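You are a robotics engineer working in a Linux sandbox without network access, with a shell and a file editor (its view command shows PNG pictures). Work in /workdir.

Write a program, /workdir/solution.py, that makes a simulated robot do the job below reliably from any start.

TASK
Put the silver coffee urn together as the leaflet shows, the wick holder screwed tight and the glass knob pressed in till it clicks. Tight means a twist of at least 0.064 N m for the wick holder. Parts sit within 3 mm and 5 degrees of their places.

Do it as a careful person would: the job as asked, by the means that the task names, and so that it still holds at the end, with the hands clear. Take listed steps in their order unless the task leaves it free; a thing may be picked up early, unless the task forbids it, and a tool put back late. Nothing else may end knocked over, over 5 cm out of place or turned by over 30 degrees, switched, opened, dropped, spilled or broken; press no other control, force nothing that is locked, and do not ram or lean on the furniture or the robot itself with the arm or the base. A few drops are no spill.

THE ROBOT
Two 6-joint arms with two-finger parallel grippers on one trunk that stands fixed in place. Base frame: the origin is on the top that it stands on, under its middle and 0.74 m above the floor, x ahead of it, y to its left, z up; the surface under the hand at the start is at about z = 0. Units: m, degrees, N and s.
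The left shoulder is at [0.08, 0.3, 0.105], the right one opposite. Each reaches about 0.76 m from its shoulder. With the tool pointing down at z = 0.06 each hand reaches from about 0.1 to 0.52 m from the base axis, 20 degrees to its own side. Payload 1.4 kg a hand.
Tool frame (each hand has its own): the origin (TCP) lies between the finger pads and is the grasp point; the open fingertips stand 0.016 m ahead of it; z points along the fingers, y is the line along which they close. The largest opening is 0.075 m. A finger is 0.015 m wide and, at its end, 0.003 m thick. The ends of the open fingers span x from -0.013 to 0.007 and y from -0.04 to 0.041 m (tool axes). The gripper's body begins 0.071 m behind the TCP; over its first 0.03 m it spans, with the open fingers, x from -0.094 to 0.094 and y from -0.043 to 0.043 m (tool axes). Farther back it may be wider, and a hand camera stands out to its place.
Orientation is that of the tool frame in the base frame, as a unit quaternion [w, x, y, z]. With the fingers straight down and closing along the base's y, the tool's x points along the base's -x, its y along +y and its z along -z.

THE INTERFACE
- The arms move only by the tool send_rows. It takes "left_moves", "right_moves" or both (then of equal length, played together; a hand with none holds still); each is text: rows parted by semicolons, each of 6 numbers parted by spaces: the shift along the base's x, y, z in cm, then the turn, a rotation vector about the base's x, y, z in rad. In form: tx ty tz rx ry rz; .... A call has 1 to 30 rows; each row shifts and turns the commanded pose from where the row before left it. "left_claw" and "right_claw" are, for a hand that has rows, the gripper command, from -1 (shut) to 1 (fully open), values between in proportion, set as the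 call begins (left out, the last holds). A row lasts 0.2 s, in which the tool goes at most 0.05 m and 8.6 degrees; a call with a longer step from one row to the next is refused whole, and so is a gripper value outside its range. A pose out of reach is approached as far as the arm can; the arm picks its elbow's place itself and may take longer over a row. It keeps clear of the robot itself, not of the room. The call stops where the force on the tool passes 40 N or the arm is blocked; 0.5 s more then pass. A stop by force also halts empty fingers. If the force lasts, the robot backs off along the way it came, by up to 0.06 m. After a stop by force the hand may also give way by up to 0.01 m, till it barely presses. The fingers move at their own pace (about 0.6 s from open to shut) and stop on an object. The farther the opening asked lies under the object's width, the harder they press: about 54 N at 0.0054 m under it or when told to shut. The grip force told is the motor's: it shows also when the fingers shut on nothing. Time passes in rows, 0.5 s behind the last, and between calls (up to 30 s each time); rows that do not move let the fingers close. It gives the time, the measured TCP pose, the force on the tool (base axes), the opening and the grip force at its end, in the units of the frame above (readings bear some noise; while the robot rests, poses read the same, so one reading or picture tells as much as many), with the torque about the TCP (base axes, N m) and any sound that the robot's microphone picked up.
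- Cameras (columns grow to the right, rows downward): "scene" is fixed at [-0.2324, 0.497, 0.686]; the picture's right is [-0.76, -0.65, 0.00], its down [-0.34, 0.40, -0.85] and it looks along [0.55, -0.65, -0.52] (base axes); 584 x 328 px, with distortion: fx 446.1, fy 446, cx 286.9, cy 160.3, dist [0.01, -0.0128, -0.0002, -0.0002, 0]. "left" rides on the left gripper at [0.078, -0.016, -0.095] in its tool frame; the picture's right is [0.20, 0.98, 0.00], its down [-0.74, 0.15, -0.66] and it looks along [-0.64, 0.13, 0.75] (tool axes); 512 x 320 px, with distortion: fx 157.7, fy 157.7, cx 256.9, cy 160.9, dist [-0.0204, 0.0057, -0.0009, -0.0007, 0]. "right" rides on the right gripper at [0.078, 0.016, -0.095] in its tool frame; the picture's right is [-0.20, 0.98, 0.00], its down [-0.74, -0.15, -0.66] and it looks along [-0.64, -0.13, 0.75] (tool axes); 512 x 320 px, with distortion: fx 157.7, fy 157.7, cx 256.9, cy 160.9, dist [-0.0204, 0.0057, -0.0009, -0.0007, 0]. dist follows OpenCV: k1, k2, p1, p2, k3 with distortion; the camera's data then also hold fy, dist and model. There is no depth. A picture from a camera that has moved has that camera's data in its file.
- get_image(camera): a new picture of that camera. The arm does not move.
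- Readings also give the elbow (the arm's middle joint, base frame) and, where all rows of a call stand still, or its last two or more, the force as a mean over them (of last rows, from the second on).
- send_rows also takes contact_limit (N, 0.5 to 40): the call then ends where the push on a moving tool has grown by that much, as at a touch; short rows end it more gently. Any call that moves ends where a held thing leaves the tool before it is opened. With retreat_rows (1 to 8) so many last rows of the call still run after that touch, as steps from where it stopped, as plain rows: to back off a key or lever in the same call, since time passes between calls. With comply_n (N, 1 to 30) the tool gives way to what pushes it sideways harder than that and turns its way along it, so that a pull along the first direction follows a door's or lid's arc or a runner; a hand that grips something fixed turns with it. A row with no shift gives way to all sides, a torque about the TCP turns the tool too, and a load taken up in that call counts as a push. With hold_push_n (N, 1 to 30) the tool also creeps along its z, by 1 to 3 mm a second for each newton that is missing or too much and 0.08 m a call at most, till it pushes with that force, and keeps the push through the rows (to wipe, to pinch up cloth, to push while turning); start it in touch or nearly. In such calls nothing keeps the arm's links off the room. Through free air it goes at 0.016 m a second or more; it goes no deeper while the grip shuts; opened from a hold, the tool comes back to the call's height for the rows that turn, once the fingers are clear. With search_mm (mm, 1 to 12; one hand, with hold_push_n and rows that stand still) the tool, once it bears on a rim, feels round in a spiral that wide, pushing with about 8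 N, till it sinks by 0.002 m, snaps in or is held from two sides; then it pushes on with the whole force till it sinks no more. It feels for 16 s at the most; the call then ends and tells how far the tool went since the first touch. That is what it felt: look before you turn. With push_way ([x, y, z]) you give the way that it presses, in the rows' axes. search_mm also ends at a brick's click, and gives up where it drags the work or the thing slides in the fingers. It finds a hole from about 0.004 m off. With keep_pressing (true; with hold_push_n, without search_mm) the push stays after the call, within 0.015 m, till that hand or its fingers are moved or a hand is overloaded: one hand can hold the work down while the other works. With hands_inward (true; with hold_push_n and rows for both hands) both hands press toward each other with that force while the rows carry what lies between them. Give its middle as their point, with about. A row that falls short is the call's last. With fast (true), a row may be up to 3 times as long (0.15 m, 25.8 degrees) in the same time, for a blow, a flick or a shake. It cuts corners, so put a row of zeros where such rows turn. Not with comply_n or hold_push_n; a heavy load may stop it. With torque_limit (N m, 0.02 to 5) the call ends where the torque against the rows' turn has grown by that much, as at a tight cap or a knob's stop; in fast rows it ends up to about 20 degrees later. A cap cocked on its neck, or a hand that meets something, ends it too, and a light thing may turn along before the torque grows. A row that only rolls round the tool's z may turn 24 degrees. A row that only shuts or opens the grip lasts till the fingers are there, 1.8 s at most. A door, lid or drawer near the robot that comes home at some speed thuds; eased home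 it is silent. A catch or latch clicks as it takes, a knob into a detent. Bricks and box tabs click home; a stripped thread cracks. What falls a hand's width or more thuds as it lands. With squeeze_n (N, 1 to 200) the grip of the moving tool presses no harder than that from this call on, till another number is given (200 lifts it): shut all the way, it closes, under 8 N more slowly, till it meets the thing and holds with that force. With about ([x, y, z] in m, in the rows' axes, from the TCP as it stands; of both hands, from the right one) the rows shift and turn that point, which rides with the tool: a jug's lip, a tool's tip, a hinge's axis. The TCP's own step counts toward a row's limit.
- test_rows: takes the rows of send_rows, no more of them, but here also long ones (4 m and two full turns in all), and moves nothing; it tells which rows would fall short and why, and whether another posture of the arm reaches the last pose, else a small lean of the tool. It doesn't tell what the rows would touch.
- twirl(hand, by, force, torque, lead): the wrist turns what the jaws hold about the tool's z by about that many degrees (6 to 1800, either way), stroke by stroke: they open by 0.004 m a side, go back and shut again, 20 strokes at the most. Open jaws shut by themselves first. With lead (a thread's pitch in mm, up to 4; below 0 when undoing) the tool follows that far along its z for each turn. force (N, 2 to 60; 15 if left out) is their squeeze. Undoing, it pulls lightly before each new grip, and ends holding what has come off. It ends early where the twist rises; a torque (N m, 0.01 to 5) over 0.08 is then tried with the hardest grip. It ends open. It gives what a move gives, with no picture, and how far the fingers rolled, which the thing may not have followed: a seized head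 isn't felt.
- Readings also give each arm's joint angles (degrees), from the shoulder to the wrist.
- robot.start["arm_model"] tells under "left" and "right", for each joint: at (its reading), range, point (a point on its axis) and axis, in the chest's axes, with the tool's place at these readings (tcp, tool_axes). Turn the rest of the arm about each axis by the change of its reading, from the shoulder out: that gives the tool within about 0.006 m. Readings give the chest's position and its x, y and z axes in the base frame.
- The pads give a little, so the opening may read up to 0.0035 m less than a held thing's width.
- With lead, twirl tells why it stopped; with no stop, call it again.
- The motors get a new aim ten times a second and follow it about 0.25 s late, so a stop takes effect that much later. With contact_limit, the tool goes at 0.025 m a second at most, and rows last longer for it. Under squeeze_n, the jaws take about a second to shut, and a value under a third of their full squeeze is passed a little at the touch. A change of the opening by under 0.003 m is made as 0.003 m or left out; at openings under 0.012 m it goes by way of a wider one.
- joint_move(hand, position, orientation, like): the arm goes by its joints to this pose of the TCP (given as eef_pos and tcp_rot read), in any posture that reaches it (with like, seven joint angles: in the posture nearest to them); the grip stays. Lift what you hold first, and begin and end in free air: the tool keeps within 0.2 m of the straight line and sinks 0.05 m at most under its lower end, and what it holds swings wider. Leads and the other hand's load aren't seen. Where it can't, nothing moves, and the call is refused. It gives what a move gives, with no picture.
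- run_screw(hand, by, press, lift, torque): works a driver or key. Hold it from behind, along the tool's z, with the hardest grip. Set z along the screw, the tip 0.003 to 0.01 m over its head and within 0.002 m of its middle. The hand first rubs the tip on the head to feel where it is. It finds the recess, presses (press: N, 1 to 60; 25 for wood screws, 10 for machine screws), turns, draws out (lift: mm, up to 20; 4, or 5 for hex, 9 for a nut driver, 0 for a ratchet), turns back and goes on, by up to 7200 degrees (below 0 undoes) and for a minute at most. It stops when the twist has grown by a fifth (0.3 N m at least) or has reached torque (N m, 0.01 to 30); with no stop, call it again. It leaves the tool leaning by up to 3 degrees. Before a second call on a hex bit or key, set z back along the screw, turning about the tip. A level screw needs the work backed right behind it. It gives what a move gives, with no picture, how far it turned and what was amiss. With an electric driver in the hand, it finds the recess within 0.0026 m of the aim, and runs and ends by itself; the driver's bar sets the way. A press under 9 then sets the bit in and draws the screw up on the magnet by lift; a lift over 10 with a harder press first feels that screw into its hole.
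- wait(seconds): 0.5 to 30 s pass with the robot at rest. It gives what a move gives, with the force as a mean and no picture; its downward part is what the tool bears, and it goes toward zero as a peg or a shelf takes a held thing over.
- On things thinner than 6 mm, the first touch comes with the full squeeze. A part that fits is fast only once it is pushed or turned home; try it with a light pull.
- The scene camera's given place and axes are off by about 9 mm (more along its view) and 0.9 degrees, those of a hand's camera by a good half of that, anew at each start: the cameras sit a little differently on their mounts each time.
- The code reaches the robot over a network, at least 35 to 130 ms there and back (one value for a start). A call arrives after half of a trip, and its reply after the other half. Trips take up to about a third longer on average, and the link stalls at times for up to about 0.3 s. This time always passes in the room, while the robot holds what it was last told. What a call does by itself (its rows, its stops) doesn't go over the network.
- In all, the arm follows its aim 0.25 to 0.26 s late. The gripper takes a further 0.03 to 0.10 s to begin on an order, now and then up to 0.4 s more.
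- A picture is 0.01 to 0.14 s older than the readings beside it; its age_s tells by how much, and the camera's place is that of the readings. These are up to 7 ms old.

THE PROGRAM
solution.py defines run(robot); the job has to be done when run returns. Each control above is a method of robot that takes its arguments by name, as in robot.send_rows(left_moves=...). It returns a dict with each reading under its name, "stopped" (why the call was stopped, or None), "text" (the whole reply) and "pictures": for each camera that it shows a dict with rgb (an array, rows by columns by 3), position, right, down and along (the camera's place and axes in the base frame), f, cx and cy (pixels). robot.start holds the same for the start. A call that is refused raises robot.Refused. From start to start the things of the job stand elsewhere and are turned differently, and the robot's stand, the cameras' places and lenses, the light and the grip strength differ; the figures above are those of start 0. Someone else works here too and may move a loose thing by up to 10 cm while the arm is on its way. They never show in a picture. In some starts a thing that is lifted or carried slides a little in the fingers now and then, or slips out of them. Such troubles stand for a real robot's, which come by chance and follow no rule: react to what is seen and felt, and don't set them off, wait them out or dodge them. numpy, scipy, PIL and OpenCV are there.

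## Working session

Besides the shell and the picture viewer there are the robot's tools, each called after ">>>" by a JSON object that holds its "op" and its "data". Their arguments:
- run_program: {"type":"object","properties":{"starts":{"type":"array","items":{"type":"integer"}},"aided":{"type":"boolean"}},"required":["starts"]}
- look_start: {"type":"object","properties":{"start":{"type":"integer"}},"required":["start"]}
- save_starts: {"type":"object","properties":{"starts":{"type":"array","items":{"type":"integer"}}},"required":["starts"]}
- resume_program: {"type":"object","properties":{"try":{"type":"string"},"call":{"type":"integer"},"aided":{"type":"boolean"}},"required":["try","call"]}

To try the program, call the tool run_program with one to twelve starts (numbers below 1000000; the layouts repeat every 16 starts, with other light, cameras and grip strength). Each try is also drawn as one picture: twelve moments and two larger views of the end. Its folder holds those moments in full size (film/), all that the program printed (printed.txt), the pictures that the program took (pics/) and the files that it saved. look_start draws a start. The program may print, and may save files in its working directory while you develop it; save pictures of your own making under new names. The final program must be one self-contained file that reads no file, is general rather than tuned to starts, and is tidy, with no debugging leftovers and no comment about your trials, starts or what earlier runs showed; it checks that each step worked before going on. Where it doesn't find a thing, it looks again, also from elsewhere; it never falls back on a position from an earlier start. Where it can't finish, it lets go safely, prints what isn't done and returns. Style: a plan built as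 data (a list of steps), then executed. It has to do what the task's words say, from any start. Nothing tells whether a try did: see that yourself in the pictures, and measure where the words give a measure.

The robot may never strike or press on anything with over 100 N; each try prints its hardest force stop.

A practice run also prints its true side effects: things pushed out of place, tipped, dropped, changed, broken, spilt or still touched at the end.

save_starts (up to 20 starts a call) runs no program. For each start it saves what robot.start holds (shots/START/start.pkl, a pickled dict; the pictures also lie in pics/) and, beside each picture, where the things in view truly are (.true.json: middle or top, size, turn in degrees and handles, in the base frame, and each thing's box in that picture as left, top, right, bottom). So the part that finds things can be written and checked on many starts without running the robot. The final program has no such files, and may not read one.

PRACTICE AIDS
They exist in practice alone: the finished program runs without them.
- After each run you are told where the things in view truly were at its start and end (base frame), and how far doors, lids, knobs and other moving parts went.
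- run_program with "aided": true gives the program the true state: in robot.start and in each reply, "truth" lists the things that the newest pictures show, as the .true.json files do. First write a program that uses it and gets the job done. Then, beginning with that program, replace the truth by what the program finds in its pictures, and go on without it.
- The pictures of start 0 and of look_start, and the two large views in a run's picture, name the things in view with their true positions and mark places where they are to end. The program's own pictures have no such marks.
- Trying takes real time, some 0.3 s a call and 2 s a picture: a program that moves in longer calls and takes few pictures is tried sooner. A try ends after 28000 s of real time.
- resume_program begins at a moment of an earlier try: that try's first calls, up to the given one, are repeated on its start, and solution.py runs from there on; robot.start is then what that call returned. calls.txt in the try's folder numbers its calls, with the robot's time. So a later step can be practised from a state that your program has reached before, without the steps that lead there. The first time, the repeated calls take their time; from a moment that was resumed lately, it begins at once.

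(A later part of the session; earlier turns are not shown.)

```bash
cd /workdir; cat dev/job.py
```

```text
from plan import *  #DEV

# ------------------------------------------------------------------ the job
PLAN = [
    ("survey", "table"),
    ("place", "burner"),
    ("place", "wick holder"),
    ("screw", "wick holder"),
    ("place", "stand"),
    ("place", "pot"),
    ("place", "stem"),
    ("place", "basket"),
    ("place", "spreader"),
    ("place", "lid"),
    ("place", "knob"),
    ("press", "knob"),
    ("leave", "urn"),
]
Seat = namedtuple("Seat", "base height entry hover")
# The part that gives a seat its place. Then, in mm: the seat's height over that part's foot, the lift from the seat
# at which the close fit begins, and the lift at which the part is brought over the seat.
SEATS = {
    "burner": Seat("plinth", 8, 6, 25),
    "wick holder": Seat("burner", 25.3, 5, 24),
    "stand": Seat("plinth", 8, 6, 63),
    "pot": Seat("stand", 55.7, 5, 24),
    "stem": Seat("pot", 5.5, 9, 102),
    "basket": Seat("pot", 45.5, 49, 68),
    "spreader": Seat("pot", 77.8, 17, 36),
    "lid": Seat("pot", 82.7, 5, 31),
    "knob": Seat("lid", 28, 5, 24),
}
THREAD, THREAD_PITCH, TIGHT, ROLL_FRICTION = 720, 0.002, 0.064, 0.065
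PROBES = [np.zeros(3)] + [radius * rot("z", angle)[0] for radius, count in ((0.0011, 6), (0.0022, 12)) for angle in np.arange(count) * 360 / count]
# Tool poses about an arm's base: degrees inward, radius, height, then turn, pitch and roll of the tool.
SWEEP = [(-33, 0.36, 0.165, 0, 18), (0, 0.30, 0.155, 0, 6), (-20, 0.29, 0.16, 20, 8), (-25, 0.20, 0.165, 10, 3),
         (0, 0.18, 0.165, 0, 3), (25, 0.18, 0.165, 0, 3),
         (50, 0.19, 0.165, -5, 3), (55, 0.29, 0.16, -15, 8), (28, 0.30, 0.16, 0, 8), (28, 0.30, 0.20, -25, 25), (50, 0.32, 0.22, -45, 35, 10),
         (55, 0.26, 0.26, -35, 42, -20), (30, 0.24, 0.28, -10, 42, -25), (5, 0.23, 0.25, 25, 35, -10), (-15, 0.26, 0.22, 40, 35, 15),
         (-5, 0.32, 0.2, 25, 50, 30), (10, 0.31, 0.28, 0, 55, 10), (35, 0.34, 0.2, -15, 55, -15), (20, 0.26, 0.18, 10, 25, 20)]
OUTER_SWEEP = [(-65, 0.29, 0.16, 20, 8), (-45, 0.2, 0.165, 0, 3), (-40, 0.29, 0.16, -10, 8)]
PARKING = [(-20, 0.2, 0.17, 0, 5), (-45, 0.22, 0.17, 0, 5), (45, 0.22, 0.17, 0, 5), (-60, 0.22, 0.17, 0, 5)]
# Turn and pitch of the tool for a close look at a part, and for a look at the knob's silhouette.
CLOSE_LOOKS, LOW_LOOKS = [(-40, 15), (40, 15)], [(-70, 50), (-25, 50), (25, 50), (70, 50), (30, 0)]
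IN_HAND = np.array([0.001, 0.001, 0.001, 0.03, 0.04, 0.03])
SLIDES, SWINGS = np.arange(0.003, 0.022, 0.003), (-16, -9, -4, 4, 9, 16)
IN_SEAT = np.array([0.001, 0.001, 0.0005, 0.003, 0.003, 0.003])
FINGERTIP = np.array([0.004, 0.0, 0.016])
SET_DOWN, SERVES = 0.025, 0.56
ATTEMPTS = 6


class Job:
    def __init__(self, robot):
        self.link, self.scene = Link(robot), Scene()
        self.hands, self.built, self.places = list(self.link.hands.values()), ["plinth"], []
        self.busy, self.attempt, self.doubt, self.turned = self.hands[0], 0, False, 0

    # -- getting about

    def go(self, hand, joints, width=None):
        for stop in route(self.scene, hand, joints, max(width or 0, hand.width)):
            hand.follow(hand.arc(hand.joints, stop), width=width)

    def move(self, hand, goal):
        """Straight to a pose, the last of the way slowly."""
        gap = pose_gap(hand.tool, goal)[:3]
        if np.linalg.norm(gap) > 0.03:
            hand.steer(frame(None, 0.01 * unit(gap)) @ goal)
        return hand.glide(goal)

    def park(self, hand):
        for place in PARKING:
            joints = hand.solve(hand.polar(*place))
            if joints is not None and self.scene.gaps(hand, [joints], hand.width).min() > 0.04:
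                if np.abs(joints - hand.joints).max() > 2:
                    self.go(hand, joints)
                return

    def engage(self, hand):
        """Leaves the room to one hand."""
        for other in self.hands:
            if other is not hand:
                self.park(other)
        self.busy = hand

    def hands_for(self, name):
        """The hands, first the one that is nearer to a part and can also get to the urn."""
        urn = self.scene.poses["plinth"]
        part = self.scene.poses.get(name, urn)
        return sorted(self.hands, key=lambda hand: (hand.distance(urn) > SERVES, hand.distance(part)))

    def back_off(self, hand):
        """Straight up until the hand and its load are clear, or as far as the arm can."""
        start, goal = hand.tool, None
        for height in np.arange(0.02, 0.13, 0.005):
            joints = hand.solve(lifted(start, height))
            if joints is None:
                break
            goal = lifted(start, height)
            if self.scene.gaps(hand, [joints], hand.width, carried(hand)).min() > LEEWAY:
                break
        if goal is not None:
            hand.steer(goal)

    # -- looking

    def sweep(self, hand):
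        """Views of the table from all over an arm's reach, a little different at each attempt."""
        inward, views = -SIDE[hand.name] * hand.bearing(hand.tool[:3, 3]), []
        hand.follow(hand.arc(hand.joints, hand.solve(hand.polar(inward, 0.28, 0.16, 0, 6), -5)), width=WIDEST)
        for place in OUTER_SWEEP * int(inward < -45) + SWEEP:
            hand.follow(hand.arc(hand.joints, hand.solve(hand.polar(place[0] + 3 * self.attempt, *place[1:]), -5)))
            views.append(hand.look())
        hand.follow(hand.arc(hand.joints, hand.solve(hand.polar(*PARKING[0]), -5)))
        return views

    def survey(self, _):
        """Calibrates the arms and their cameras, and finds all the parts."""
        views = [view for hand in self.hands for view in self.sweep(hand)]
        self.take_stock(views, calibrate([hand.model for hand in self.hands], views))
        note_survey(self, views)  #LOG
        for name in BY_SIZE:
            if name not in self.scene.poses:
                self.find(name)

    def take_stock(self, views, landmarks):
        scene, tiles = Scene(landmarks), tiles_over(views, *WORK_AREA)
        plinth = scene.search("plinth", views, tiles, (-0.008, -0.003, 0.003, 0.008))
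        if not plinth:
            raise Trouble("the plinth is not to be seen")
        self.scene, scene.table = scene, plinth.pose[2, 3]
        scene.put("plinth", plinth.pose)
        for name in BY_SIZE:
            fit = scene.search(name, views, tiles, [scene.table + BOARD] + [scene.table] * (name in TINTS))
            if fit:
                scene.put(name, fit.pose)
        self.places = [pose[:3, 3] for pose in scene.poses.values() if slant(pose) < 4 and abs(pose[2, 3] - scene.table - BOARD) < 0.0035]

    def find(self, name):
        """Looks for a lost part, from near the place where it was last seen and then from everywhere."""
        scene, views = self.scene, []
        last = scene.poses.get(name, scene.poses["plinth"])
        for hand in sorted(self.hands, key=lambda hand: hand.distance(last)):
            self.engage(hand)
            stops = [hand.solve(hand.polar(place[0] + 3 * self.attempt, *place[1:])) for place in SWEEP + OUTER_SWEEP[1:]]
            stops = [joints for joints in stops if joints is not None and scene.gaps(hand, [joints], WIDEST).min() > 0.03]
            stops.sort(key=lambda joints: np.linalg.norm(hand.pose_at(joints)[:3, 3] - last[:3, 3]))
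            for count, joints in enumerate(stops, 1):
                self.go(hand, joints, WIDEST)
                views.append(hand.look())
                if count in (5, len(stops)):
                    fit = scene.search_round(name, views, last[:3, 3], 0.05 + 0.02 * len(views))
                    if fit and (fit.score > PLAIN or count == len(stops)):
                        return scene.put(name, fit.pose)
        raise Trouble(f"the {name} is not to be seen")

    def views_of(self, hand, name, wishes, width, aims):
        views = []
        self.engage(hand)
        for joints in stations(self.scene, hand, name, wishes, width, np.array(aims)):
            with suppress(NoWay):
                self.go(hand, joints, width)
                views.append(hand.look())
        return views

    def close_views(self, hand, name):
        aims = [(0.04 + 0.5 * SHAPES[name].radius + farther) * UP for farther in (0, 0.012, 0.025, 0.05, 0.08)]
        looks = CLOSE_LOOKS + [(25 * (self.attempt % 3 - 1), 45)] * (self.attempt > 0 or lies(self.scene.poses[name]))
        views = self.views_of(hand, name, looks, opening(GRIPS[name][0]) if name in GRIPS else WIDEST, aims)
        self.watch([other for other in self.scene.poses if other != name and other not in self.built], views)
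        return views

    def watch(self, names, views):
        """Follows loose parts that have been moved, as far as the views show them."""
        scene = self.scene
        for name in names:
            middle = middle_of(name, scene.poses[name])
            near = best_views(views, middle, 2, 0.3)
            if near and scene.refit(name, scene.poses[name], near, 3 * KNOWN).score < 0.25:
                fit = scene.search_round(name, views, middle, 0.11, fallen=False)
                if fit and fit.score > PLAIN:
                    note("WATCH", name, middle * 1000, middle_of(name, fit.pose) * 1000, round(fit.score, 2))  #LOG
                    scene.put(name, fit.pose)

    def measure(self, name, views):
        """Fits a part near where it is believed to be; tells how well it fits, and whether the last view still shows it there."""
        scene, pose = self.scene, self.scene.poses[name]
        fit = scene.fit(name, variants(name, pose), views)
        if name in SEATS and self.from_home(name, pose) < 0.02:
            home = self.home(name)
            guess = frame(levelled(pose, home[:3, 2])[:3, :3], home[:3, 3])
            seated = scene.refit(name, guess, views, IN_SEAT)
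            note("   free %.2f tilt %.1f, seated %.2f" % (fit.score, slant(fit.pose), seated.score))  #LOG
            fit = seated if seated.score > max(fit.score - 0.04, CONVINCING) else fit
        if name in FOLD:
            fit.pose = fit_turn(SHAPES[name], fit.pose, views, range(0, FOLD[name], 3))
        note_fit(self, "inspect", name, fit, views, pose)  #LOG
        score = min(fit.score, 2 * (fit.merits[-1] + 2) / (fit.sizes[-1] + 10)) if views else 0.0
        if score > CONVINCING:
            scene.put(name, fit.pose)
        return score

    def locate(self, name, hand=None):
        """Takes a close look at a part, wherever it has got to; returns the hand that did."""
        scene = self.scene
        scene.refuted[name] = []
        for _ in range(5):
            before = middle_of(name, scene.poses[name])
            looker = hand or min(self.hands_for(name), key=lambda hand: hand.distance(scene.poses[name]) > SERVES)
            views = self.close_views(looker, name)
            score = self.measure(name, views)
            other = scene.search_round(name, views, before, 0.12) if score < 0.45 else None
            if other and other.score > max(score + 0.08, 0.38):
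                scene.put(name, other.pose)
            elif score <= CONVINCING:
                scene.refuted[name].append(before)
                self.find(name)
            elif np.linalg.norm(middle_of(name, scene.poses[name]) - before) < 0.015:
                return looker
        raise Trouble(f"the {name} can't be made out")

    def study(self, hand, name):
        """Sees from its silhouettes how the knob lies; tells whether that is beyond doubt."""
        aims = [hand.model.mount[:3, 3] + distance * rot("y", -20)[:, 2] for distance in (0.06, 0.07, 0.085, 0.1, 0.13, 0.16)]
        views = self.views_of(hand, name, LOW_LOOKS, WIDEST, aims)
        if len(views) < 3:
            return False
        pose, lead = knob_rest(GlassFit(self.scene.poses[name], views, LOOSE))
        fit = GlassFit(pose, views, LOOSE)
        note_knob(self, views, fit.pose, fit.score, lead)  #LOG
        if fit.score < CONVINCING:
            raise Trouble(f"the {name} is not where it was")
        self.scene.put(name, fit.pose)
        return lead > 0.006

    def check_hold(self, hand, view, least=0.0):
        """Sees how the part now lies in the fingers."""
        name, shape, screens = hand.held, SHAPES[hand.held], self.scene.screens(hand.held)
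        if not hand.holds:
            raise Trouble(f"the {name} has slipped out")
        if in_sight(shape, hand.hold, view, hand.model.mount, screens):
            pad, down = frame(None, hand.grip.depth / 1000 * UP), -view.tool[2, :3] * (1, 0, 1)
            slips = [frame(None, way * down) for way in SLIDES] + [pad @ frame(rot("y", angle)) @ inverse(pad) for angle in SWINGS]
            guesses = [hand.hold] + [slip @ hand.hold for slip in slips if not shape.glass]
            fits = [fit_shape(shape, guess, [view], IN_HAND, screens, held=True) for guess in guesses]
            fit = max(fits, key=lambda fit: fit.score - 0.04 * (fit is not fits[0]))
            note_fit(self, "held", name, fit, [view], hand.hold)  #LOG
            if fit.score > (0.25 if fit is fits[0] else 0.33) and np.linalg.norm(pose_gap(fit.pose, hand.hold)[:3]) > least:
                hand.hold = fit.pose

    def resight(self, hand, target, least=0.0):
        """Corrects the hold and the place of the urn, where a picture shows them off by more than least; returns the new target."""
        scene, base, view = self.scene, SEATS[hand.held].base, hand.look()
        self.check_hold(hand, view, least)
        screens = scene.screens(base) + [(SHAPES[hand.held], view.tool @ hand.hold)]
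        fit = Fit(SHAPES[base], scene.poses[base], [view], KNOWN, screens)
        note_fit(self, "base", base, fit, [view], scene.poses[base])  #LOG
        if fit.score < 0.25:
            raise Trouble(f"the {base} is not where it was")
        way = middle_of(base, fit.pose) - middle_of(base, scene.poses[base])
        if np.linalg.norm(way) > least:
            self.shift(self.built, way)
        return frame(target[:3, :3], self.goal(hand.held)[:3, 3])

    def shift(self, names, way):
        for name in names:
            self.scene.put(name, frame(None, way) @ self.scene.poses[name])

    # -- the seats

    def home(self, name):
        return self.scene.poses[SEATS[name].base] @ frame(None, SEATS[name].height / 1000 * UP)

    def from_home(self, name, pose):
        return np.linalg.norm(middle_of(name, pose) - middle_of(name, self.home(name)))

    def goal(self, name):
        """The upright pose from which a part, lifted, is right at the mouth of its seat."""
        entry = SEATS[name].entry / 1000
        return lifted(levelled(self.home(name) @ frame(None, entry * UP)), -entry)

    def seat_targets(self, name):
        return [(0, self.goal(name) @ frame(rot("z", turn))) for turn in range(0, 360, 90 if name == "pot" else 10)]

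    def seated(self, name):
        pose, home = self.scene.poses[name], self.home(name)
        gap = middle_of(name, pose) - middle_of(name, home)
        note_seat(self, name, SEATS[name].base, gap, slant(pose, home))  #LOG
        return np.linalg.norm(gap[:2]) < 0.006 and -0.008 < gap[2] < 0.0035 and slant(pose, home) < 3 + 0.1 / SHAPES[name].radius
< truncated lines 291-295 >
...ip(middle_of(name, pose) - middle_of(name, home), -0.0015, 0.0015) * (1, 1, 0)
        self.scene.put(name, frame(levelled(pose, home[:3, 2])[:3, :3], home[:3, 3] + aside))
        self.built += [name] * (name not in self.built)

    # -- handling

    def spots_for(self, hand, name):
        user = hand if hand.distance(self.scene.poses["plinth"]) < SERVES else self.hands_for("plinth")[0]
        return free_spots(self.scene, self.places, name, user)

    def grasp_for(self, hand, name, direct):
        """The best grasp for putting a part in directly, or else for setting it down in a better way; or None."""
        scene, tilt = self.scene, slant(self.scene.poses[name])
        if direct:
            return best_grasp(scene, hand, name, True, lambda hold: self.seat_targets(name), SEATS[name].hover / 1000)
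        spots = self.spots_for(hand, name)
        return best_grasp(scene, hand, name, False, lambda hold: spot_targets(hand, name, hold, spots, max(tilt - 20, 15)), SET_DOWN)

    def choose(self, name, ready, moved=False):
        """The hand and the grasp for a part, and whether they will put it in directly."""
        ways = product(self.hands_for(name), (True, False) if ready else (False,))
        for hand, direct in sorted(ways, key=lambda way: moved and not way[1]):
            grasp = self.grasp_for(hand, name, direct)
            if grasp:
                return hand, grasp, direct
        raise Trouble(f"there is no way to take the {name}")

    def close_on(self, hand, name, grasp):
        scene, shape, pose = self.scene, SHAPES[name], self.scene.poses[name]
        self.go(hand, hand.reach(approach(pose, grasp, HOVER)), opening(grasp.grip))
        hand.glide(approach(pose, grasp, 0.02))
        view = hand.look()
        if in_sight(shape, pose, view, view.pose, scene.screens(name)):
            fit = scene.refit(name, pose, [view], KNOWN)
            note_fit(self, "hover", name, fit, [view], pose)  #LOG
            if fit.score < 0.25:
                raise Trouble(f"the {name} is not where it was")
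            scene.put(name, fit.pose)
        if np.linalg.norm(hand.settle(approach(scene.poses[name], grasp, 0), 0.0008, 3)) > 0.005:
            raise Trouble(f"the fingers don't get to the {name}")
        self.pinch(hand, name, grasp.grip, grasp.grip.squeeze)

    def pinch(self, hand, name, grip, squeeze):
        hand.grip = grip
        hand.jaws(0.0, squeeze_n=squeeze)
        if not hand.holds:
            raise Trouble(f"the fingers have missed the {name}")

    def take(self, hand, name, grasp):
        note("grasp", name, hand.name, grasp.grip.span, "pitch", grasp.pitch, hand.solve(approach(self.scene.poses[name], grasp, 0)))  #LOG
        self.close_on(hand, name, grasp)
        hand.held, hand.hold = name, inverse(hand.tool) @ self.scene.poses.pop(name)
        hand.hold[1, 3] = inverse(grasp_pose(grasp))[1, 3]
        self.built, self.link.sounds, self.turned = [other for other in self.built if other != name], "", 0
        self.back_off(hand)
        self.check_hold(hand, hand.look())

    def carry(self, hand, targets, rise):
        """Brings the held part over the most convenient of the targets, and returns that one."""
        price, target = best_placing(self.scene, hand, hand.grip, hand.hold, targets, rise, strict=False)
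        if target is None:
            raise Trouble(f"the {hand.name} hand can't set the {hand.held} down")
        note("placing", hand.held, round(price, 2), "tilt %.0f" % slant(target), target[:3, 3] * 1000, hand.solve(target @ inverse(hand.hold)))  #LOG
        over = lifted(target, rise) @ inverse(hand.hold)
        self.go(hand, hand.reach(over))
        hand.glide(over)
        return target

    def descend(self, hand, goal, lift, entry=0.0):
        """Lowers the hand from a lift over the goal until its load is borne; returns the lift that is left."""
        firm = 0.003 + 0.02 * MASS.get(hand.held, 0)
        while lift > -0.012 - firm:
            lift -= 0.005 if lift > entry - 0.004 or lift < 0.004 else min(0.014, lift + 0.001)
            borne = -hand.glide(lifted(goal, lift))[2] > firm
            note_gap(hand, goal)  #LOG
            if borne:
                break
        return hand.tool[2, 3] - goal[2, 3]

    def insert(self, hand, target):
        """Lowers the held part into its seat, and feels round for the seat if the part stands on a rim."""
        name = hand.held
        entry = SEATS[name].entry / 1000
        for offset in PROBES:
            self.move(hand, lifted(target, entry + 0.004) @ inverse(hand.hold))
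            target = self.resight(hand, target, 0.0025)
            goal = frame(None, offset) @ target @ inverse(hand.hold)
            hand.settle(lifted(goal, entry + 0.003), 0.0005)
            note_gap(hand, goal)  #LOG
            left = self.descend(hand, goal, entry + 0.003, entry)
            note("LEFT", name, offset * 1000, round(left * 1000, 1))  #LOG
            if left < min(0.55 * entry, 0.005):
                return
        raise Trouble(f"the {name} doesn't go into its seat")

    def let_go(self, hand):
        hand.ease()
        self.scene.put(hand.held, hand.tool @ hand.hold)
        hand.held, hand.trim = None, np.zeros(6)
        hand.jaws(opening(hand.grip, 0.009))
        self.back_off(hand)

    def set_aside(self, hand):
        """Sets the held part down on a free spot, as upright as the hold allows."""
        targets = spot_targets(hand, hand.held, hand.hold, self.spots_for(hand, hand.held), 180)
        goal = self.carry(hand, targets, SET_DOWN) @ inverse(hand.hold)
        hand.settle(lifted(goal, 0.012), 0.001, 3)
        self.descend(hand, goal, 0.012)
        self.let_go(hand)

    def fetch(self, name):
        """Takes a part so that it can be put in; returns the hand, or None if the part is home already."""
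        hand, moves = None, 0
        for _ in range(8):
            looker = self.locate(name, hand)
            if self.seated(name):
                return None
            sure = not SHAPES[name].glass or self.from_home(name, self.scene.poses[name]) > 0.03 and (self.study(looker, name) or moves > 1)
            hand, grasp, direct = self.choose(name, sure and not lies(self.scene.poses[name]), moves > 0)
            if hand is looker:
                self.take(hand, name, grasp)
                if direct:
                    return hand
                self.set_aside(hand)
                moves += 1
        raise Trouble(f"the {name} can't be taken the right way")

    def check_seat(self, hand, name):
        if self.measure(name, self.close_views(hand, name)) <= CONVINCING or not self.seated(name):
            raise Trouble(f"the {name} doesn't sit right")

    # -- the steps

    def place(self, name):
        """Puts a part into its seat, unless it is seen to be there."""
        hand = self.fetch(name)
        if hand:
            target = self.carry(hand, self.seat_targets(name), SEATS[name].hover / 1000)
            self.insert(hand, self.resight(hand, target))
            self.let_go(hand)
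            self.check_seat(hand, name)
        self.adopt(name)

    def screw(self, name):
        """Turns the part on, stroke by stroke. A push gives the loose burner the friction to take the twist."""
        if self.attempt:
            self.place(name)
        scene, hand, grip = self.scene, self.busy, GRIPS[name][0]
        axis, width = frame(rot("z", hand.bearing(scene.poses[name][:3, 3])), self.goal(name)[:3, 3]), opening(grip, 0.01)

        def tool(angle, turned, height=0.0):
            return lifted(axis, height - THREAD_PITCH * min(turned, THREAD) / 360) @ grasp_pose(Grasp(grip, angle, 0, 1))

        def free(angle):
            joints = hand.solve(tool(angle, THREAD))
            return (strain(scene, hand, tool(angle, THREAD, 0.03), tool(angle, THREAD), width, self.built) < np.inf
                    and hand.allows(joints, joints + hand.leaning(joints, 22)))

        angles = max((list(run) for clear, run in groupby(range(80, -81, -10), free) if clear), key=len, default=[0])
        start, end = angles[0], angles[-1]
        if start - end < 30:
            raise Trouble(f"the {hand.name} hand has no room to turn the {name}")
        self.go(hand, hand.reach(tool(start, self.turned, 0.03)), width)
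        for _ in range((THREAD + 900) // (start - end)):
            hand.settle(tool(start, self.turned), 0.001, 3)
            self.pinch(hand, name, grip, 200)
            twist = self.stroke(hand, tool, start, end)
            hand.ease()
            hand.jaws(width)
            if twist > 2 * TIGHT:
                print(f"the {name} is tight: {twist:.2f} N m after {self.turned} degrees")
                scene.put(name, lifted(axis, -THREAD_PITCH * THREAD / 360))
                return self.back_off(hand)
            hand.follow([hand.reach(tool(angle, self.turned)) for angle in np.linspace(end, start, (start - end) // 7 + 2)[1:]])
        raise Trouble(f"the {name} doesn't get tight")

    def stroke(self, hand, tool, start, end):
        """One turn of the wrist under a push that grows toward the thread's end; returns the twist that has lasted."""
        push = 6 if self.turned < THREAD - 150 else min(16 + max(self.turned - THREAD - 200, 0) / 60, 28)
        offset, twists = hand.motors - hand.reach(tool(start, self.turned)), [0] * 4
        hand.send([hand.motors + hand.leaning(hand.motors, push * share) for share in (0.25, 0.5, 0.75, 1)])
        stride = 20 if push > 6 else start - end
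        for angle in range(start, end, -stride):
            turn = min(stride, angle - end)
            path = [hand.reach(tool(angle - part, self.turned + part)) + offset for part in np.linspace(0, turn, turn // 6 + 2)[1:]]
            hand.send([motors + hand.leaning(motors, push) for motors in path])
            self.turned += turn
            twists.append(hand.twist - ROLL_FRICTION)
            if sorted(twists[-4:])[1] > 2 * TIGHT:
                break
        note("stroke", self.turned, push, np.round(twists[4:], 2).tolist())  #LOG
        return sorted(twists[-4:])[1]

    def press(self, name):
        """Pushes the knob till it clicks. A knob that twice fails to is taken off and put on anew."""
        if self.attempt and not self.link.clicked:
            if self.attempt % 2 == 0:
                self.locate(name)
                hand, grasp, _ = self.choose(name, False)
                self.take(hand, name, grasp)
                self.set_aside(hand)
            self.place(name)
        hand = self.busy
        if not self.link.clicked:
            self.push(hand, name)
            hand.ease()
            self.back_off(hand)
        self.check_seat(hand, name)

    def push(self, hand, name):
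        """Pushes on a part's top with shut fingers, ever harder, until it clicks."""
        top = apply(self.goal(name), SHAPES[name].height * UP)
        options = [((pitch / 20)**2, frame(tool_axes(hand.bearing(top), pitch), top) @ frame(None, -FINGERTIP)) for pitch in range(10, 60, 5)]
        goal = cheapest(options, lambda tool: strain(self.scene, hand, lifted(tool, SET_DOWN), tool, 0.0, [name]))[1]
        if goal is None:
            raise Trouble(f"the {hand.name} hand can't get at the top of the {name}")
        self.go(hand, hand.reach(lifted(goal, SET_DOWN)), 0.0)
        hand.settle(lifted(goal, 0.005), 0.0007)
        left = self.descend(hand, goal, 0.005)
        note("TOUCH", round(left * 1000, 1), hand.joints, 180 - slant(goal))  #LOG
        if abs(left) > 0.005:
            raise Trouble(f"the fingers have missed the {name}")
        motors = hand.motors.copy()
        for force in range(4, 38, 3):
            hand.send([motors + hand.leaning(motors, force - less) for less in (1.5, 0)])
            note("N", force); note_gap(hand, goal)  #LOG
            if self.link.clicked:
                return print(f"the {name} has clicked in at about {force} N")
            if np.linalg.norm(pose_gap(hand.tool, goal)[:2]) > 0.006:
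                break
        raise Trouble(f"the {name} doesn't click")

    def leave(self, _):
        for hand in self.hands:
            self.park(hand)

    # -- troubles

    def note_fall(self, hand):
        """Guesses where a part that has slipped out is: in its seat if it was over it, else under the hand."""
        name, pose = hand.held, hand.tool @ hand.hold
        spot = np.r_[middle_of(name, pose)[:2], self.scene.table + BOARD]
        if np.linalg.norm((spot - self.home(name)[:3, 3])[:2]) < 0.025:
            self.scene.put(name, frame(levelled(pose)[:3, :3], self.home(name)[:3, 3]))
        else:
            self.scene.put(name, SHAPES[name].laid((levelled(pose) if slant(pose) < 45 else pose)[:3, :3], spot))
        hand.held, hand.trim = None, np.zeros(6)

    def free_hands(self):
        """Gets the hands out of whatever they are in; what one still holds is set down."""
        for hand in self.hands:
            if hand.held and not hand.holds:
                self.note_fall(hand)
            if self.scene.gaps(hand, [hand.joints], hand.width, carried(hand)).min() < LEEWAY:
                hand.ease()
                if not hand.held and hand.width > 0.002:
                    hand.jaws(hand.width + 0.008)
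                self.back_off(hand)
            if hand.held:
                self.doubt = True
                self.set_aside(hand)

    def review(self):
        """Looks whether the urn is still where and as it was left."""
        before = middle_of("plinth", self.scene.poses["plinth"])
        self.locate("plinth")
        self.shift(self.built[1:], middle_of("plinth", self.scene.poses["plinth"]) - before)
        if self.built[-1] not in ("plinth", "wick holder"):
            self.place(self.built[-1])

    def perform(self, action, name):
        """Tries a step, and tries it again after a trouble; tells whether it is done."""
        for self.attempt in range(ATTEMPTS):
            try:
                if self.attempt:
                    self.free_hands()
                if self.doubt:
                    self.doubt = False
                    self.review()
                getattr(self, action)(name)
                return True
            except Trouble as trouble:
                print(f"{action} the {name}: {trouble}")
                note("TROUBLE", action, name, trouble); peek(name); checkpoint(self, "trouble")  #LOG
        return False

    def give_up(self, steps):
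        try:
            self.free_hands()
            self.leave("urn")
        except Trouble as trouble:
            print(trouble)
        print("not done:", ", ".join(f"{action} the {name}" for action, name in steps))


def run(robot):
    job = Job(robot)
    for k, step in enumerate(PLAN):
        if not job.perform(*step):
            return job.give_up(PLAN[k:])
    print("the urn is put together")
```

```bash
cd /workdir; cat dev/plan.py; sed -n 286,298p dev/job.py
```

```text
from scene import *  #DEV

# ----------------------------------------------------------------- planning
Grip = namedtuple("Grip", "span height depth offset pitch squeeze")
Grasp = namedtuple("Grasp", "grip spin pitch side")
# In mm: the width gripped, the height of the grip on the part, how far past the TCP it lies on the pads and how far
# from the part's axis; then the best pitch of the fingers (degrees) and the squeeze (N). A part is put in with its
# first grip; the second serves to stand it up.
GRIPS = {
    "burner": [Grip(44.8, 12.5, 11.5, 0, 5, 30)],
    "wick holder": [Grip(26, 6.5, 12, 0, 0, 30)],
    "stand": [Grip(5.5, 56, 5, 33.2, 10, 200), Grip(5.3, 2.7, 5, 46.5, 150, 200)],
    "pot": [Grip(3.2, 81, 3, 41.3, 20, 200)],
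    "stem": [Grip(5.2, 81, 8, 0, 35, 200), Grip(5.2, 54, 13, 0, 60, 200)],
    "basket": [Grip(13, 25, 8, 0, 30, 200), Grip(60, 16, 6, 0, 60, 20)],
    "spreader": [Grip(13, 11, 12, 0, 20, 200), Grip(62, 1.5, 12, 0, 120, 20)],
    "lid": [Grip(26.6, 29.5, 12, 0, 25, 200)],
    "knob": [Grip(26.6, 15, 11, 0, 25, 30)],
}
HOVER, LEEWAY, HANDY = 0.045, 0.015, 0.28


def opening(grip, slack=0.014):
    return min(grip.span / 1000 + slack, WIDEST)


def carried(hand):
    return (hand.held, hand.hold) if hand.held else None


def cheapest(options, *stages):
    """The best of some (price, thing) once each stage has added its price. Stages are asked only where it matters."""
    queue = sorted((price, k, 0, thing) for k, (price, thing) in enumerate(options))
    while queue and queue[0][0] < np.inf:
        price, k, done, thing = heapq.heappop(queue)
        if done == len(stages):
            return price, thing
        heapq.heappush(queue, (price + stages[done](thing), k, done + 1, thing))
    return np.inf, None


def route(scene, hand, goal, width):
    """Legs of joint angles that lead to the goal clear of everything, and low where a part is carried."""
    start, load = hand.joints, carried(hand)
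    needed = np.minimum(np.minimum(scene.gaps(hand, [start], width, load), scene.gaps(hand, [goal], width, load)) - 0.002, LEEWAY)

    def free(a, b):
        path = hand.arc(a, b, 0.015)
        return all(np.all(scene.gaps(hand, part, width, load) >= needed) for part in (path[len(path) // 2 % 5::5], path)) and hand.allows(a, b)

    def price(*stops):
        heights = np.array([forward(hand.name, joints)[2, 3] if load else 0 for joints in stops])
        return np.linalg.norm(np.diff(stops, axis=0) * (3, 3, 3, 1.5, 1, 0.7), axis=1) @ (1 + 12 * (heights[1:] + heights[:-1]))

    if free(start, goal):
        return [goal]
    random, vias = np.random.default_rng(0), []
    for spread in np.linspace(0.15, 1, 700):
        near = hand.pose_at(start + random.uniform(-0.1, 1.1) * (goal - start))
        aside, rise = spread * random.normal(0, 0.07, 2), spread * random.uniform(0, 0.25)
        heading = hand.bearing(near[:3, 3])
        turn = rot("z", heading + spread * random.normal(0, 30)) @ rot("y", spread * random.uniform(-50, 15)) @ rot("z", -heading)
        joints = hand.solve(frame(turn @ near[:3, :3], near[:3, 3] + (*aside, rise)), 3)
        if joints is not None and np.all(scene.gaps(hand, [joints], width, load) >= needed + 0.005):
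            vias.append(joints)
    for via in sorted(vias, key=lambda via: price(start, via, goal)):
        if free(start, via) and free(via, goal):
            return [via, goal]
    outward, inward = [via for via in vias[::2] if free(start, via)], [via for via in vias[1::2] if free(via, goal)]
    for pair in sorted(product(outward[-40:], inward[-40:]), key=lambda pair: price(start, *pair, goal))[::3]:
        if free(*pair):
            return [*pair, goal]
    raise NoWay(f"the {hand.name} arm has no clear way")


def strain(scene, hand, start, tool, width, ignore=(), strict=True):
    """How awkward it is for the hand to come straight from a start to a pose; infinite if it can't."""
    room, margin = (4, 0.0005) if strict else (1, -0.002)
    if hand.solve(tool, room) is None or hand.solve(start, room) is None:
        return np.inf
    path = hand.line(start, tool, 0.012)
    gaps = scene.gaps(hand, path, width, None, ignore) if path else -np.ones(1)
    if gaps.min() < margin:
        return np.inf
    crowding = np.sum(np.maximum(1 - gaps / LEEWAY, 0)**2)
    return 3 * crowding + 2 * max(1 - min(map(hand.room, path)) / 10, 0)**2 + (path[-1][4] / 45)**2 + (path[-1][5] / 100)**2


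def veto(hand, start, tool, spare=0.004):
    """Infinite if the robot wouldn't let the hand come from a start to a pose, with a little to spare."""
    inward = -spare * rot("z", hand.bearing(tool[:3, 3]))[:, 0]
    ends = [hand.solve(frame(None, inward) @ pose, 0) for pose in (start, lifted(tool, -spare))]
    return 0 if all(joints is not None for joints in ends) and hand.allows(*ends) else np.inf


def grasp_pose(grasp):
    """The tool's pose in the part's frame."""
    grip = grasp.grip
    on_part = frame(rot("z", grasp.spin)) @ frame(tool_axes(0, grasp.pitch), (0, grasp.side * grip.offset / 1000, grip.height / 1000))
    return on_part @ frame(None, (0.001, 0, -grip.depth / 1000))


def approach(pose, grasp, distance):
    """The tool's pose, some way short of a grasp: above it, or along the part's axis where a finger goes inside a rim."""
    way = np.sign(np.cos(np.radians(grasp.pitch))) * pose[:3, 2] if grasp.grip.offset else UP
    return lifted(pose @ grasp_pose(grasp), distance, way)


def grasps(name, pose, direct):
    """Priced grasps from above: those with which a part can be put in directly, or else all."""
    downhill, options = np.degrees(np.arctan2(-pose[2, 1], -pose[2, 0])), []
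    for grip in GRIPS[name][:1] if direct else GRIPS[name]:
        pitches = grip.pitch + (np.arange(-35, 31, 5) if direct else np.arange(-180, 180, 10))
        for spin, pitch, side in product(range(0, 360, 10), pitches, (1, -1) if grip.offset else (1,)):
            _, across, ahead = pose[2, :3] @ rot("z", downhill + spin) @ tool_axes(0, pitch)
            if ahead < -0.25 and abs(across) < 0.43:
                options.append((np.log1p(((pitch - grip.pitch) / 15)**2) + 6 * across**2, Grasp(grip, downhill + spin, pitch, side)))
    return options


def best_placing(scene, hand, grip, hold, targets, rise, strict=True):
    """The price of setting a part down at the best of some priced targets, and that target."""
    def ends(target):
        return lifted(target, rise) @ inverse(hold), target @ inverse(hold)

    return cheapest(targets, lambda target: strain(scene, hand, *ends(target), opening(grip, 0.009), strict=strict),
                    lambda target: veto(hand, *ends(target), 0.004 if strict else 0.001))


def best_grasp(scene, hand, name, direct, targets_for, rise):
    """The grasp that suits both taking a part and setting it down at one of the targets for that hold, or None."""
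    pose, others, placings = scene.poses[name], scene.without(name), {}

    def ends(grasp):
        return approach(pose, grasp, HOVER), approach(pose, grasp, 0)

    def placing(grasp):
        kind, hold = grasp._replace(spin=round(grasp.spin) % 90 if name == "pot" else 0), inverse(grasp_pose(grasp))
        if kind not in placings:
            placings[kind] = best_placing(others, hand, grasp.grip, hold, targets_for(hold), rise)[0]
        return placings[kind]

    return cheapest(grasps(name, pose, direct), lambda grasp: strain(scene, hand, *ends(grasp), opening(grasp.grip)),
                    placing, lambda grasp: veto(hand, *ends(grasp)))[1]


def free_spots(scene, places, name, user):
    """Spots among the places where parts have stood, priced by how handy they are for a hand, how crowded and how near the board's edge."""
    spots = []
    for k, place in enumerate(places):
        board = np.mean([other for other in places if np.linalg.norm(other - place) < 0.19], 0)
        for spot in [board, (board + place) / 2] + [(place + other) / 2 for other in places[k:] if np.linalg.norm(other - place) < 0.19]:
            clearance = scene.clearance(name, frame(None, spot))
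            if clearance > 0.006 and all(np.linalg.norm(spot - other) > 0.01 for _, other in spots):
                reach = np.linalg.norm((spot - arm_base(user.name))[:2])
                spots.append((((reach - HANDY) / 0.08)**2 + 2 - clearance / 0.03 + np.sum((spot - board)**2) / 0.05**2, spot))
    return spots


def spot_targets(hand, name, hold, spots, limit):
    """Priced poses, tilted less than a limit, in which a held part could be set down: the more upright the better, and best as it will rest.
    One that won't stand yet is best laid across the arm, where the wrist can lean either way."""
    targets, rests, safe = [], np.array(SHAPES[name].resting_tilts()), SHAPES[name].safe_tilt()
    for turn, pitch in product(range(-90, 91, 30), range(-50, 71, 5)):
        turned = frame(tool_axes(turn, pitch) @ hold[:3, :3])
        laid = SHAPES[name].laid((levelled(turned) if slant(turned) < 4 else turned)[:3, :3], np.zeros(3))
        tilt = slant(laid)
        awkward = tilt / 6 + (tilt > safe) * (np.abs(rests - tilt).min() / 2 + (tilt > 40) * (90 - abs(turn)) / 10)
        if tilt < limit:
            targets += [(price + awkward, frame(rot("z", hand.bearing(spot)), spot) @ laid) for price, spot in spots]
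    return targets


def stations(scene, hand, name, wishes, width, aims):
    """Joint angles for a good look at a part, one set for each wished turn and pitch; aims are its places in the tool's frame."""
    shape, pose, chosen = SHAPES[name], scene.poses[name], []
    top = middle_of(name, pose) + 0.3 * shape.height * UP
    marks = apply(pose, shape.skin[::len(shape.skin) // 25])
    screens = [(other, inverse(place)) for other, place in scene.screens(name) if np.linalg.norm(place[:2, 3] - top[:2]) < 0.15]
    options = [(turn, pitch, aim[2] - aims[0][2], frame(tool_axes(hand.bearing(top) + turn, pitch), top) @ frame(None, -aim))
               for turn, pitch, aim in product(range(-105, 106, 15), range(-40, 61, 10), aims)]

    def blindness(tool):
        joints = hand.solve(tool, 3)
        if joints is None or scene.gaps(hand, [joints], width).min() < LEEWAY:
            return np.inf
        eye = apply(tool, hand.model.mount[:3, 3])
        hidden = np.any([other.blocks(apply(to_other, marks), apply(to_other, eye)) for other, to_other in screens] + [np.zeros(len(marks), bool)], 0)
        return 4 * hidden.mean() + sum(6 * max(1 - np.linalg.norm(eye - apply(other, hand.model.mount[:3, 3])) / 0.04, 0) for other in chosen)

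    for wish in wishes:
        priced = [(25 * farther + ((turn - wish[0]) / 20)**2 + ((pitch - wish[1]) / 20)**2, tool) for turn, pitch, farther, tool in options]
        tool = cheapest(priced, blindness, lambda tool: veto(hand, lifted(tool, 0.004), tool))[1]
        if tool is None:
            break
        chosen.append(tool)
    stops = [hand.solve(tool) for tool in chosen]
    return stops and min(stops, stops[::-1], key=lambda order: np.linalg.norm(order[0] - hand.joints))
    def seated(self, name):
        pose, home = self.scene.poses[name], self.home(name)
        gap = middle_of(name, pose) - middle_of(name, home)
        note_seat(self, name, SEATS[name].base, gap, slant(pose, home))  #LOG
        return np.linalg.norm(gap[:2]) < 0.006 and -0.008 < gap[2] < 0.0035 and slant(pose, home) < 3 + 0.1 / SHAPES[name].radius

    def adopt(self, name):
        """Counts a seated part to the urn. Its seat tells its height and its axis better than a picture does."""
        pose, home = self.scene.poses[name], self.home(name)
        aside = np.clip(middle_of(name, pose) - middle_of(name, home), -0.0015, 0.0015) * (1, 1, 0)
        self.scene.put(name, frame(levelled(pose, home[:3, 2])[:3, :3], home[:3, 3] + aside))
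        self.built += [name] * (name not in self.built)
```

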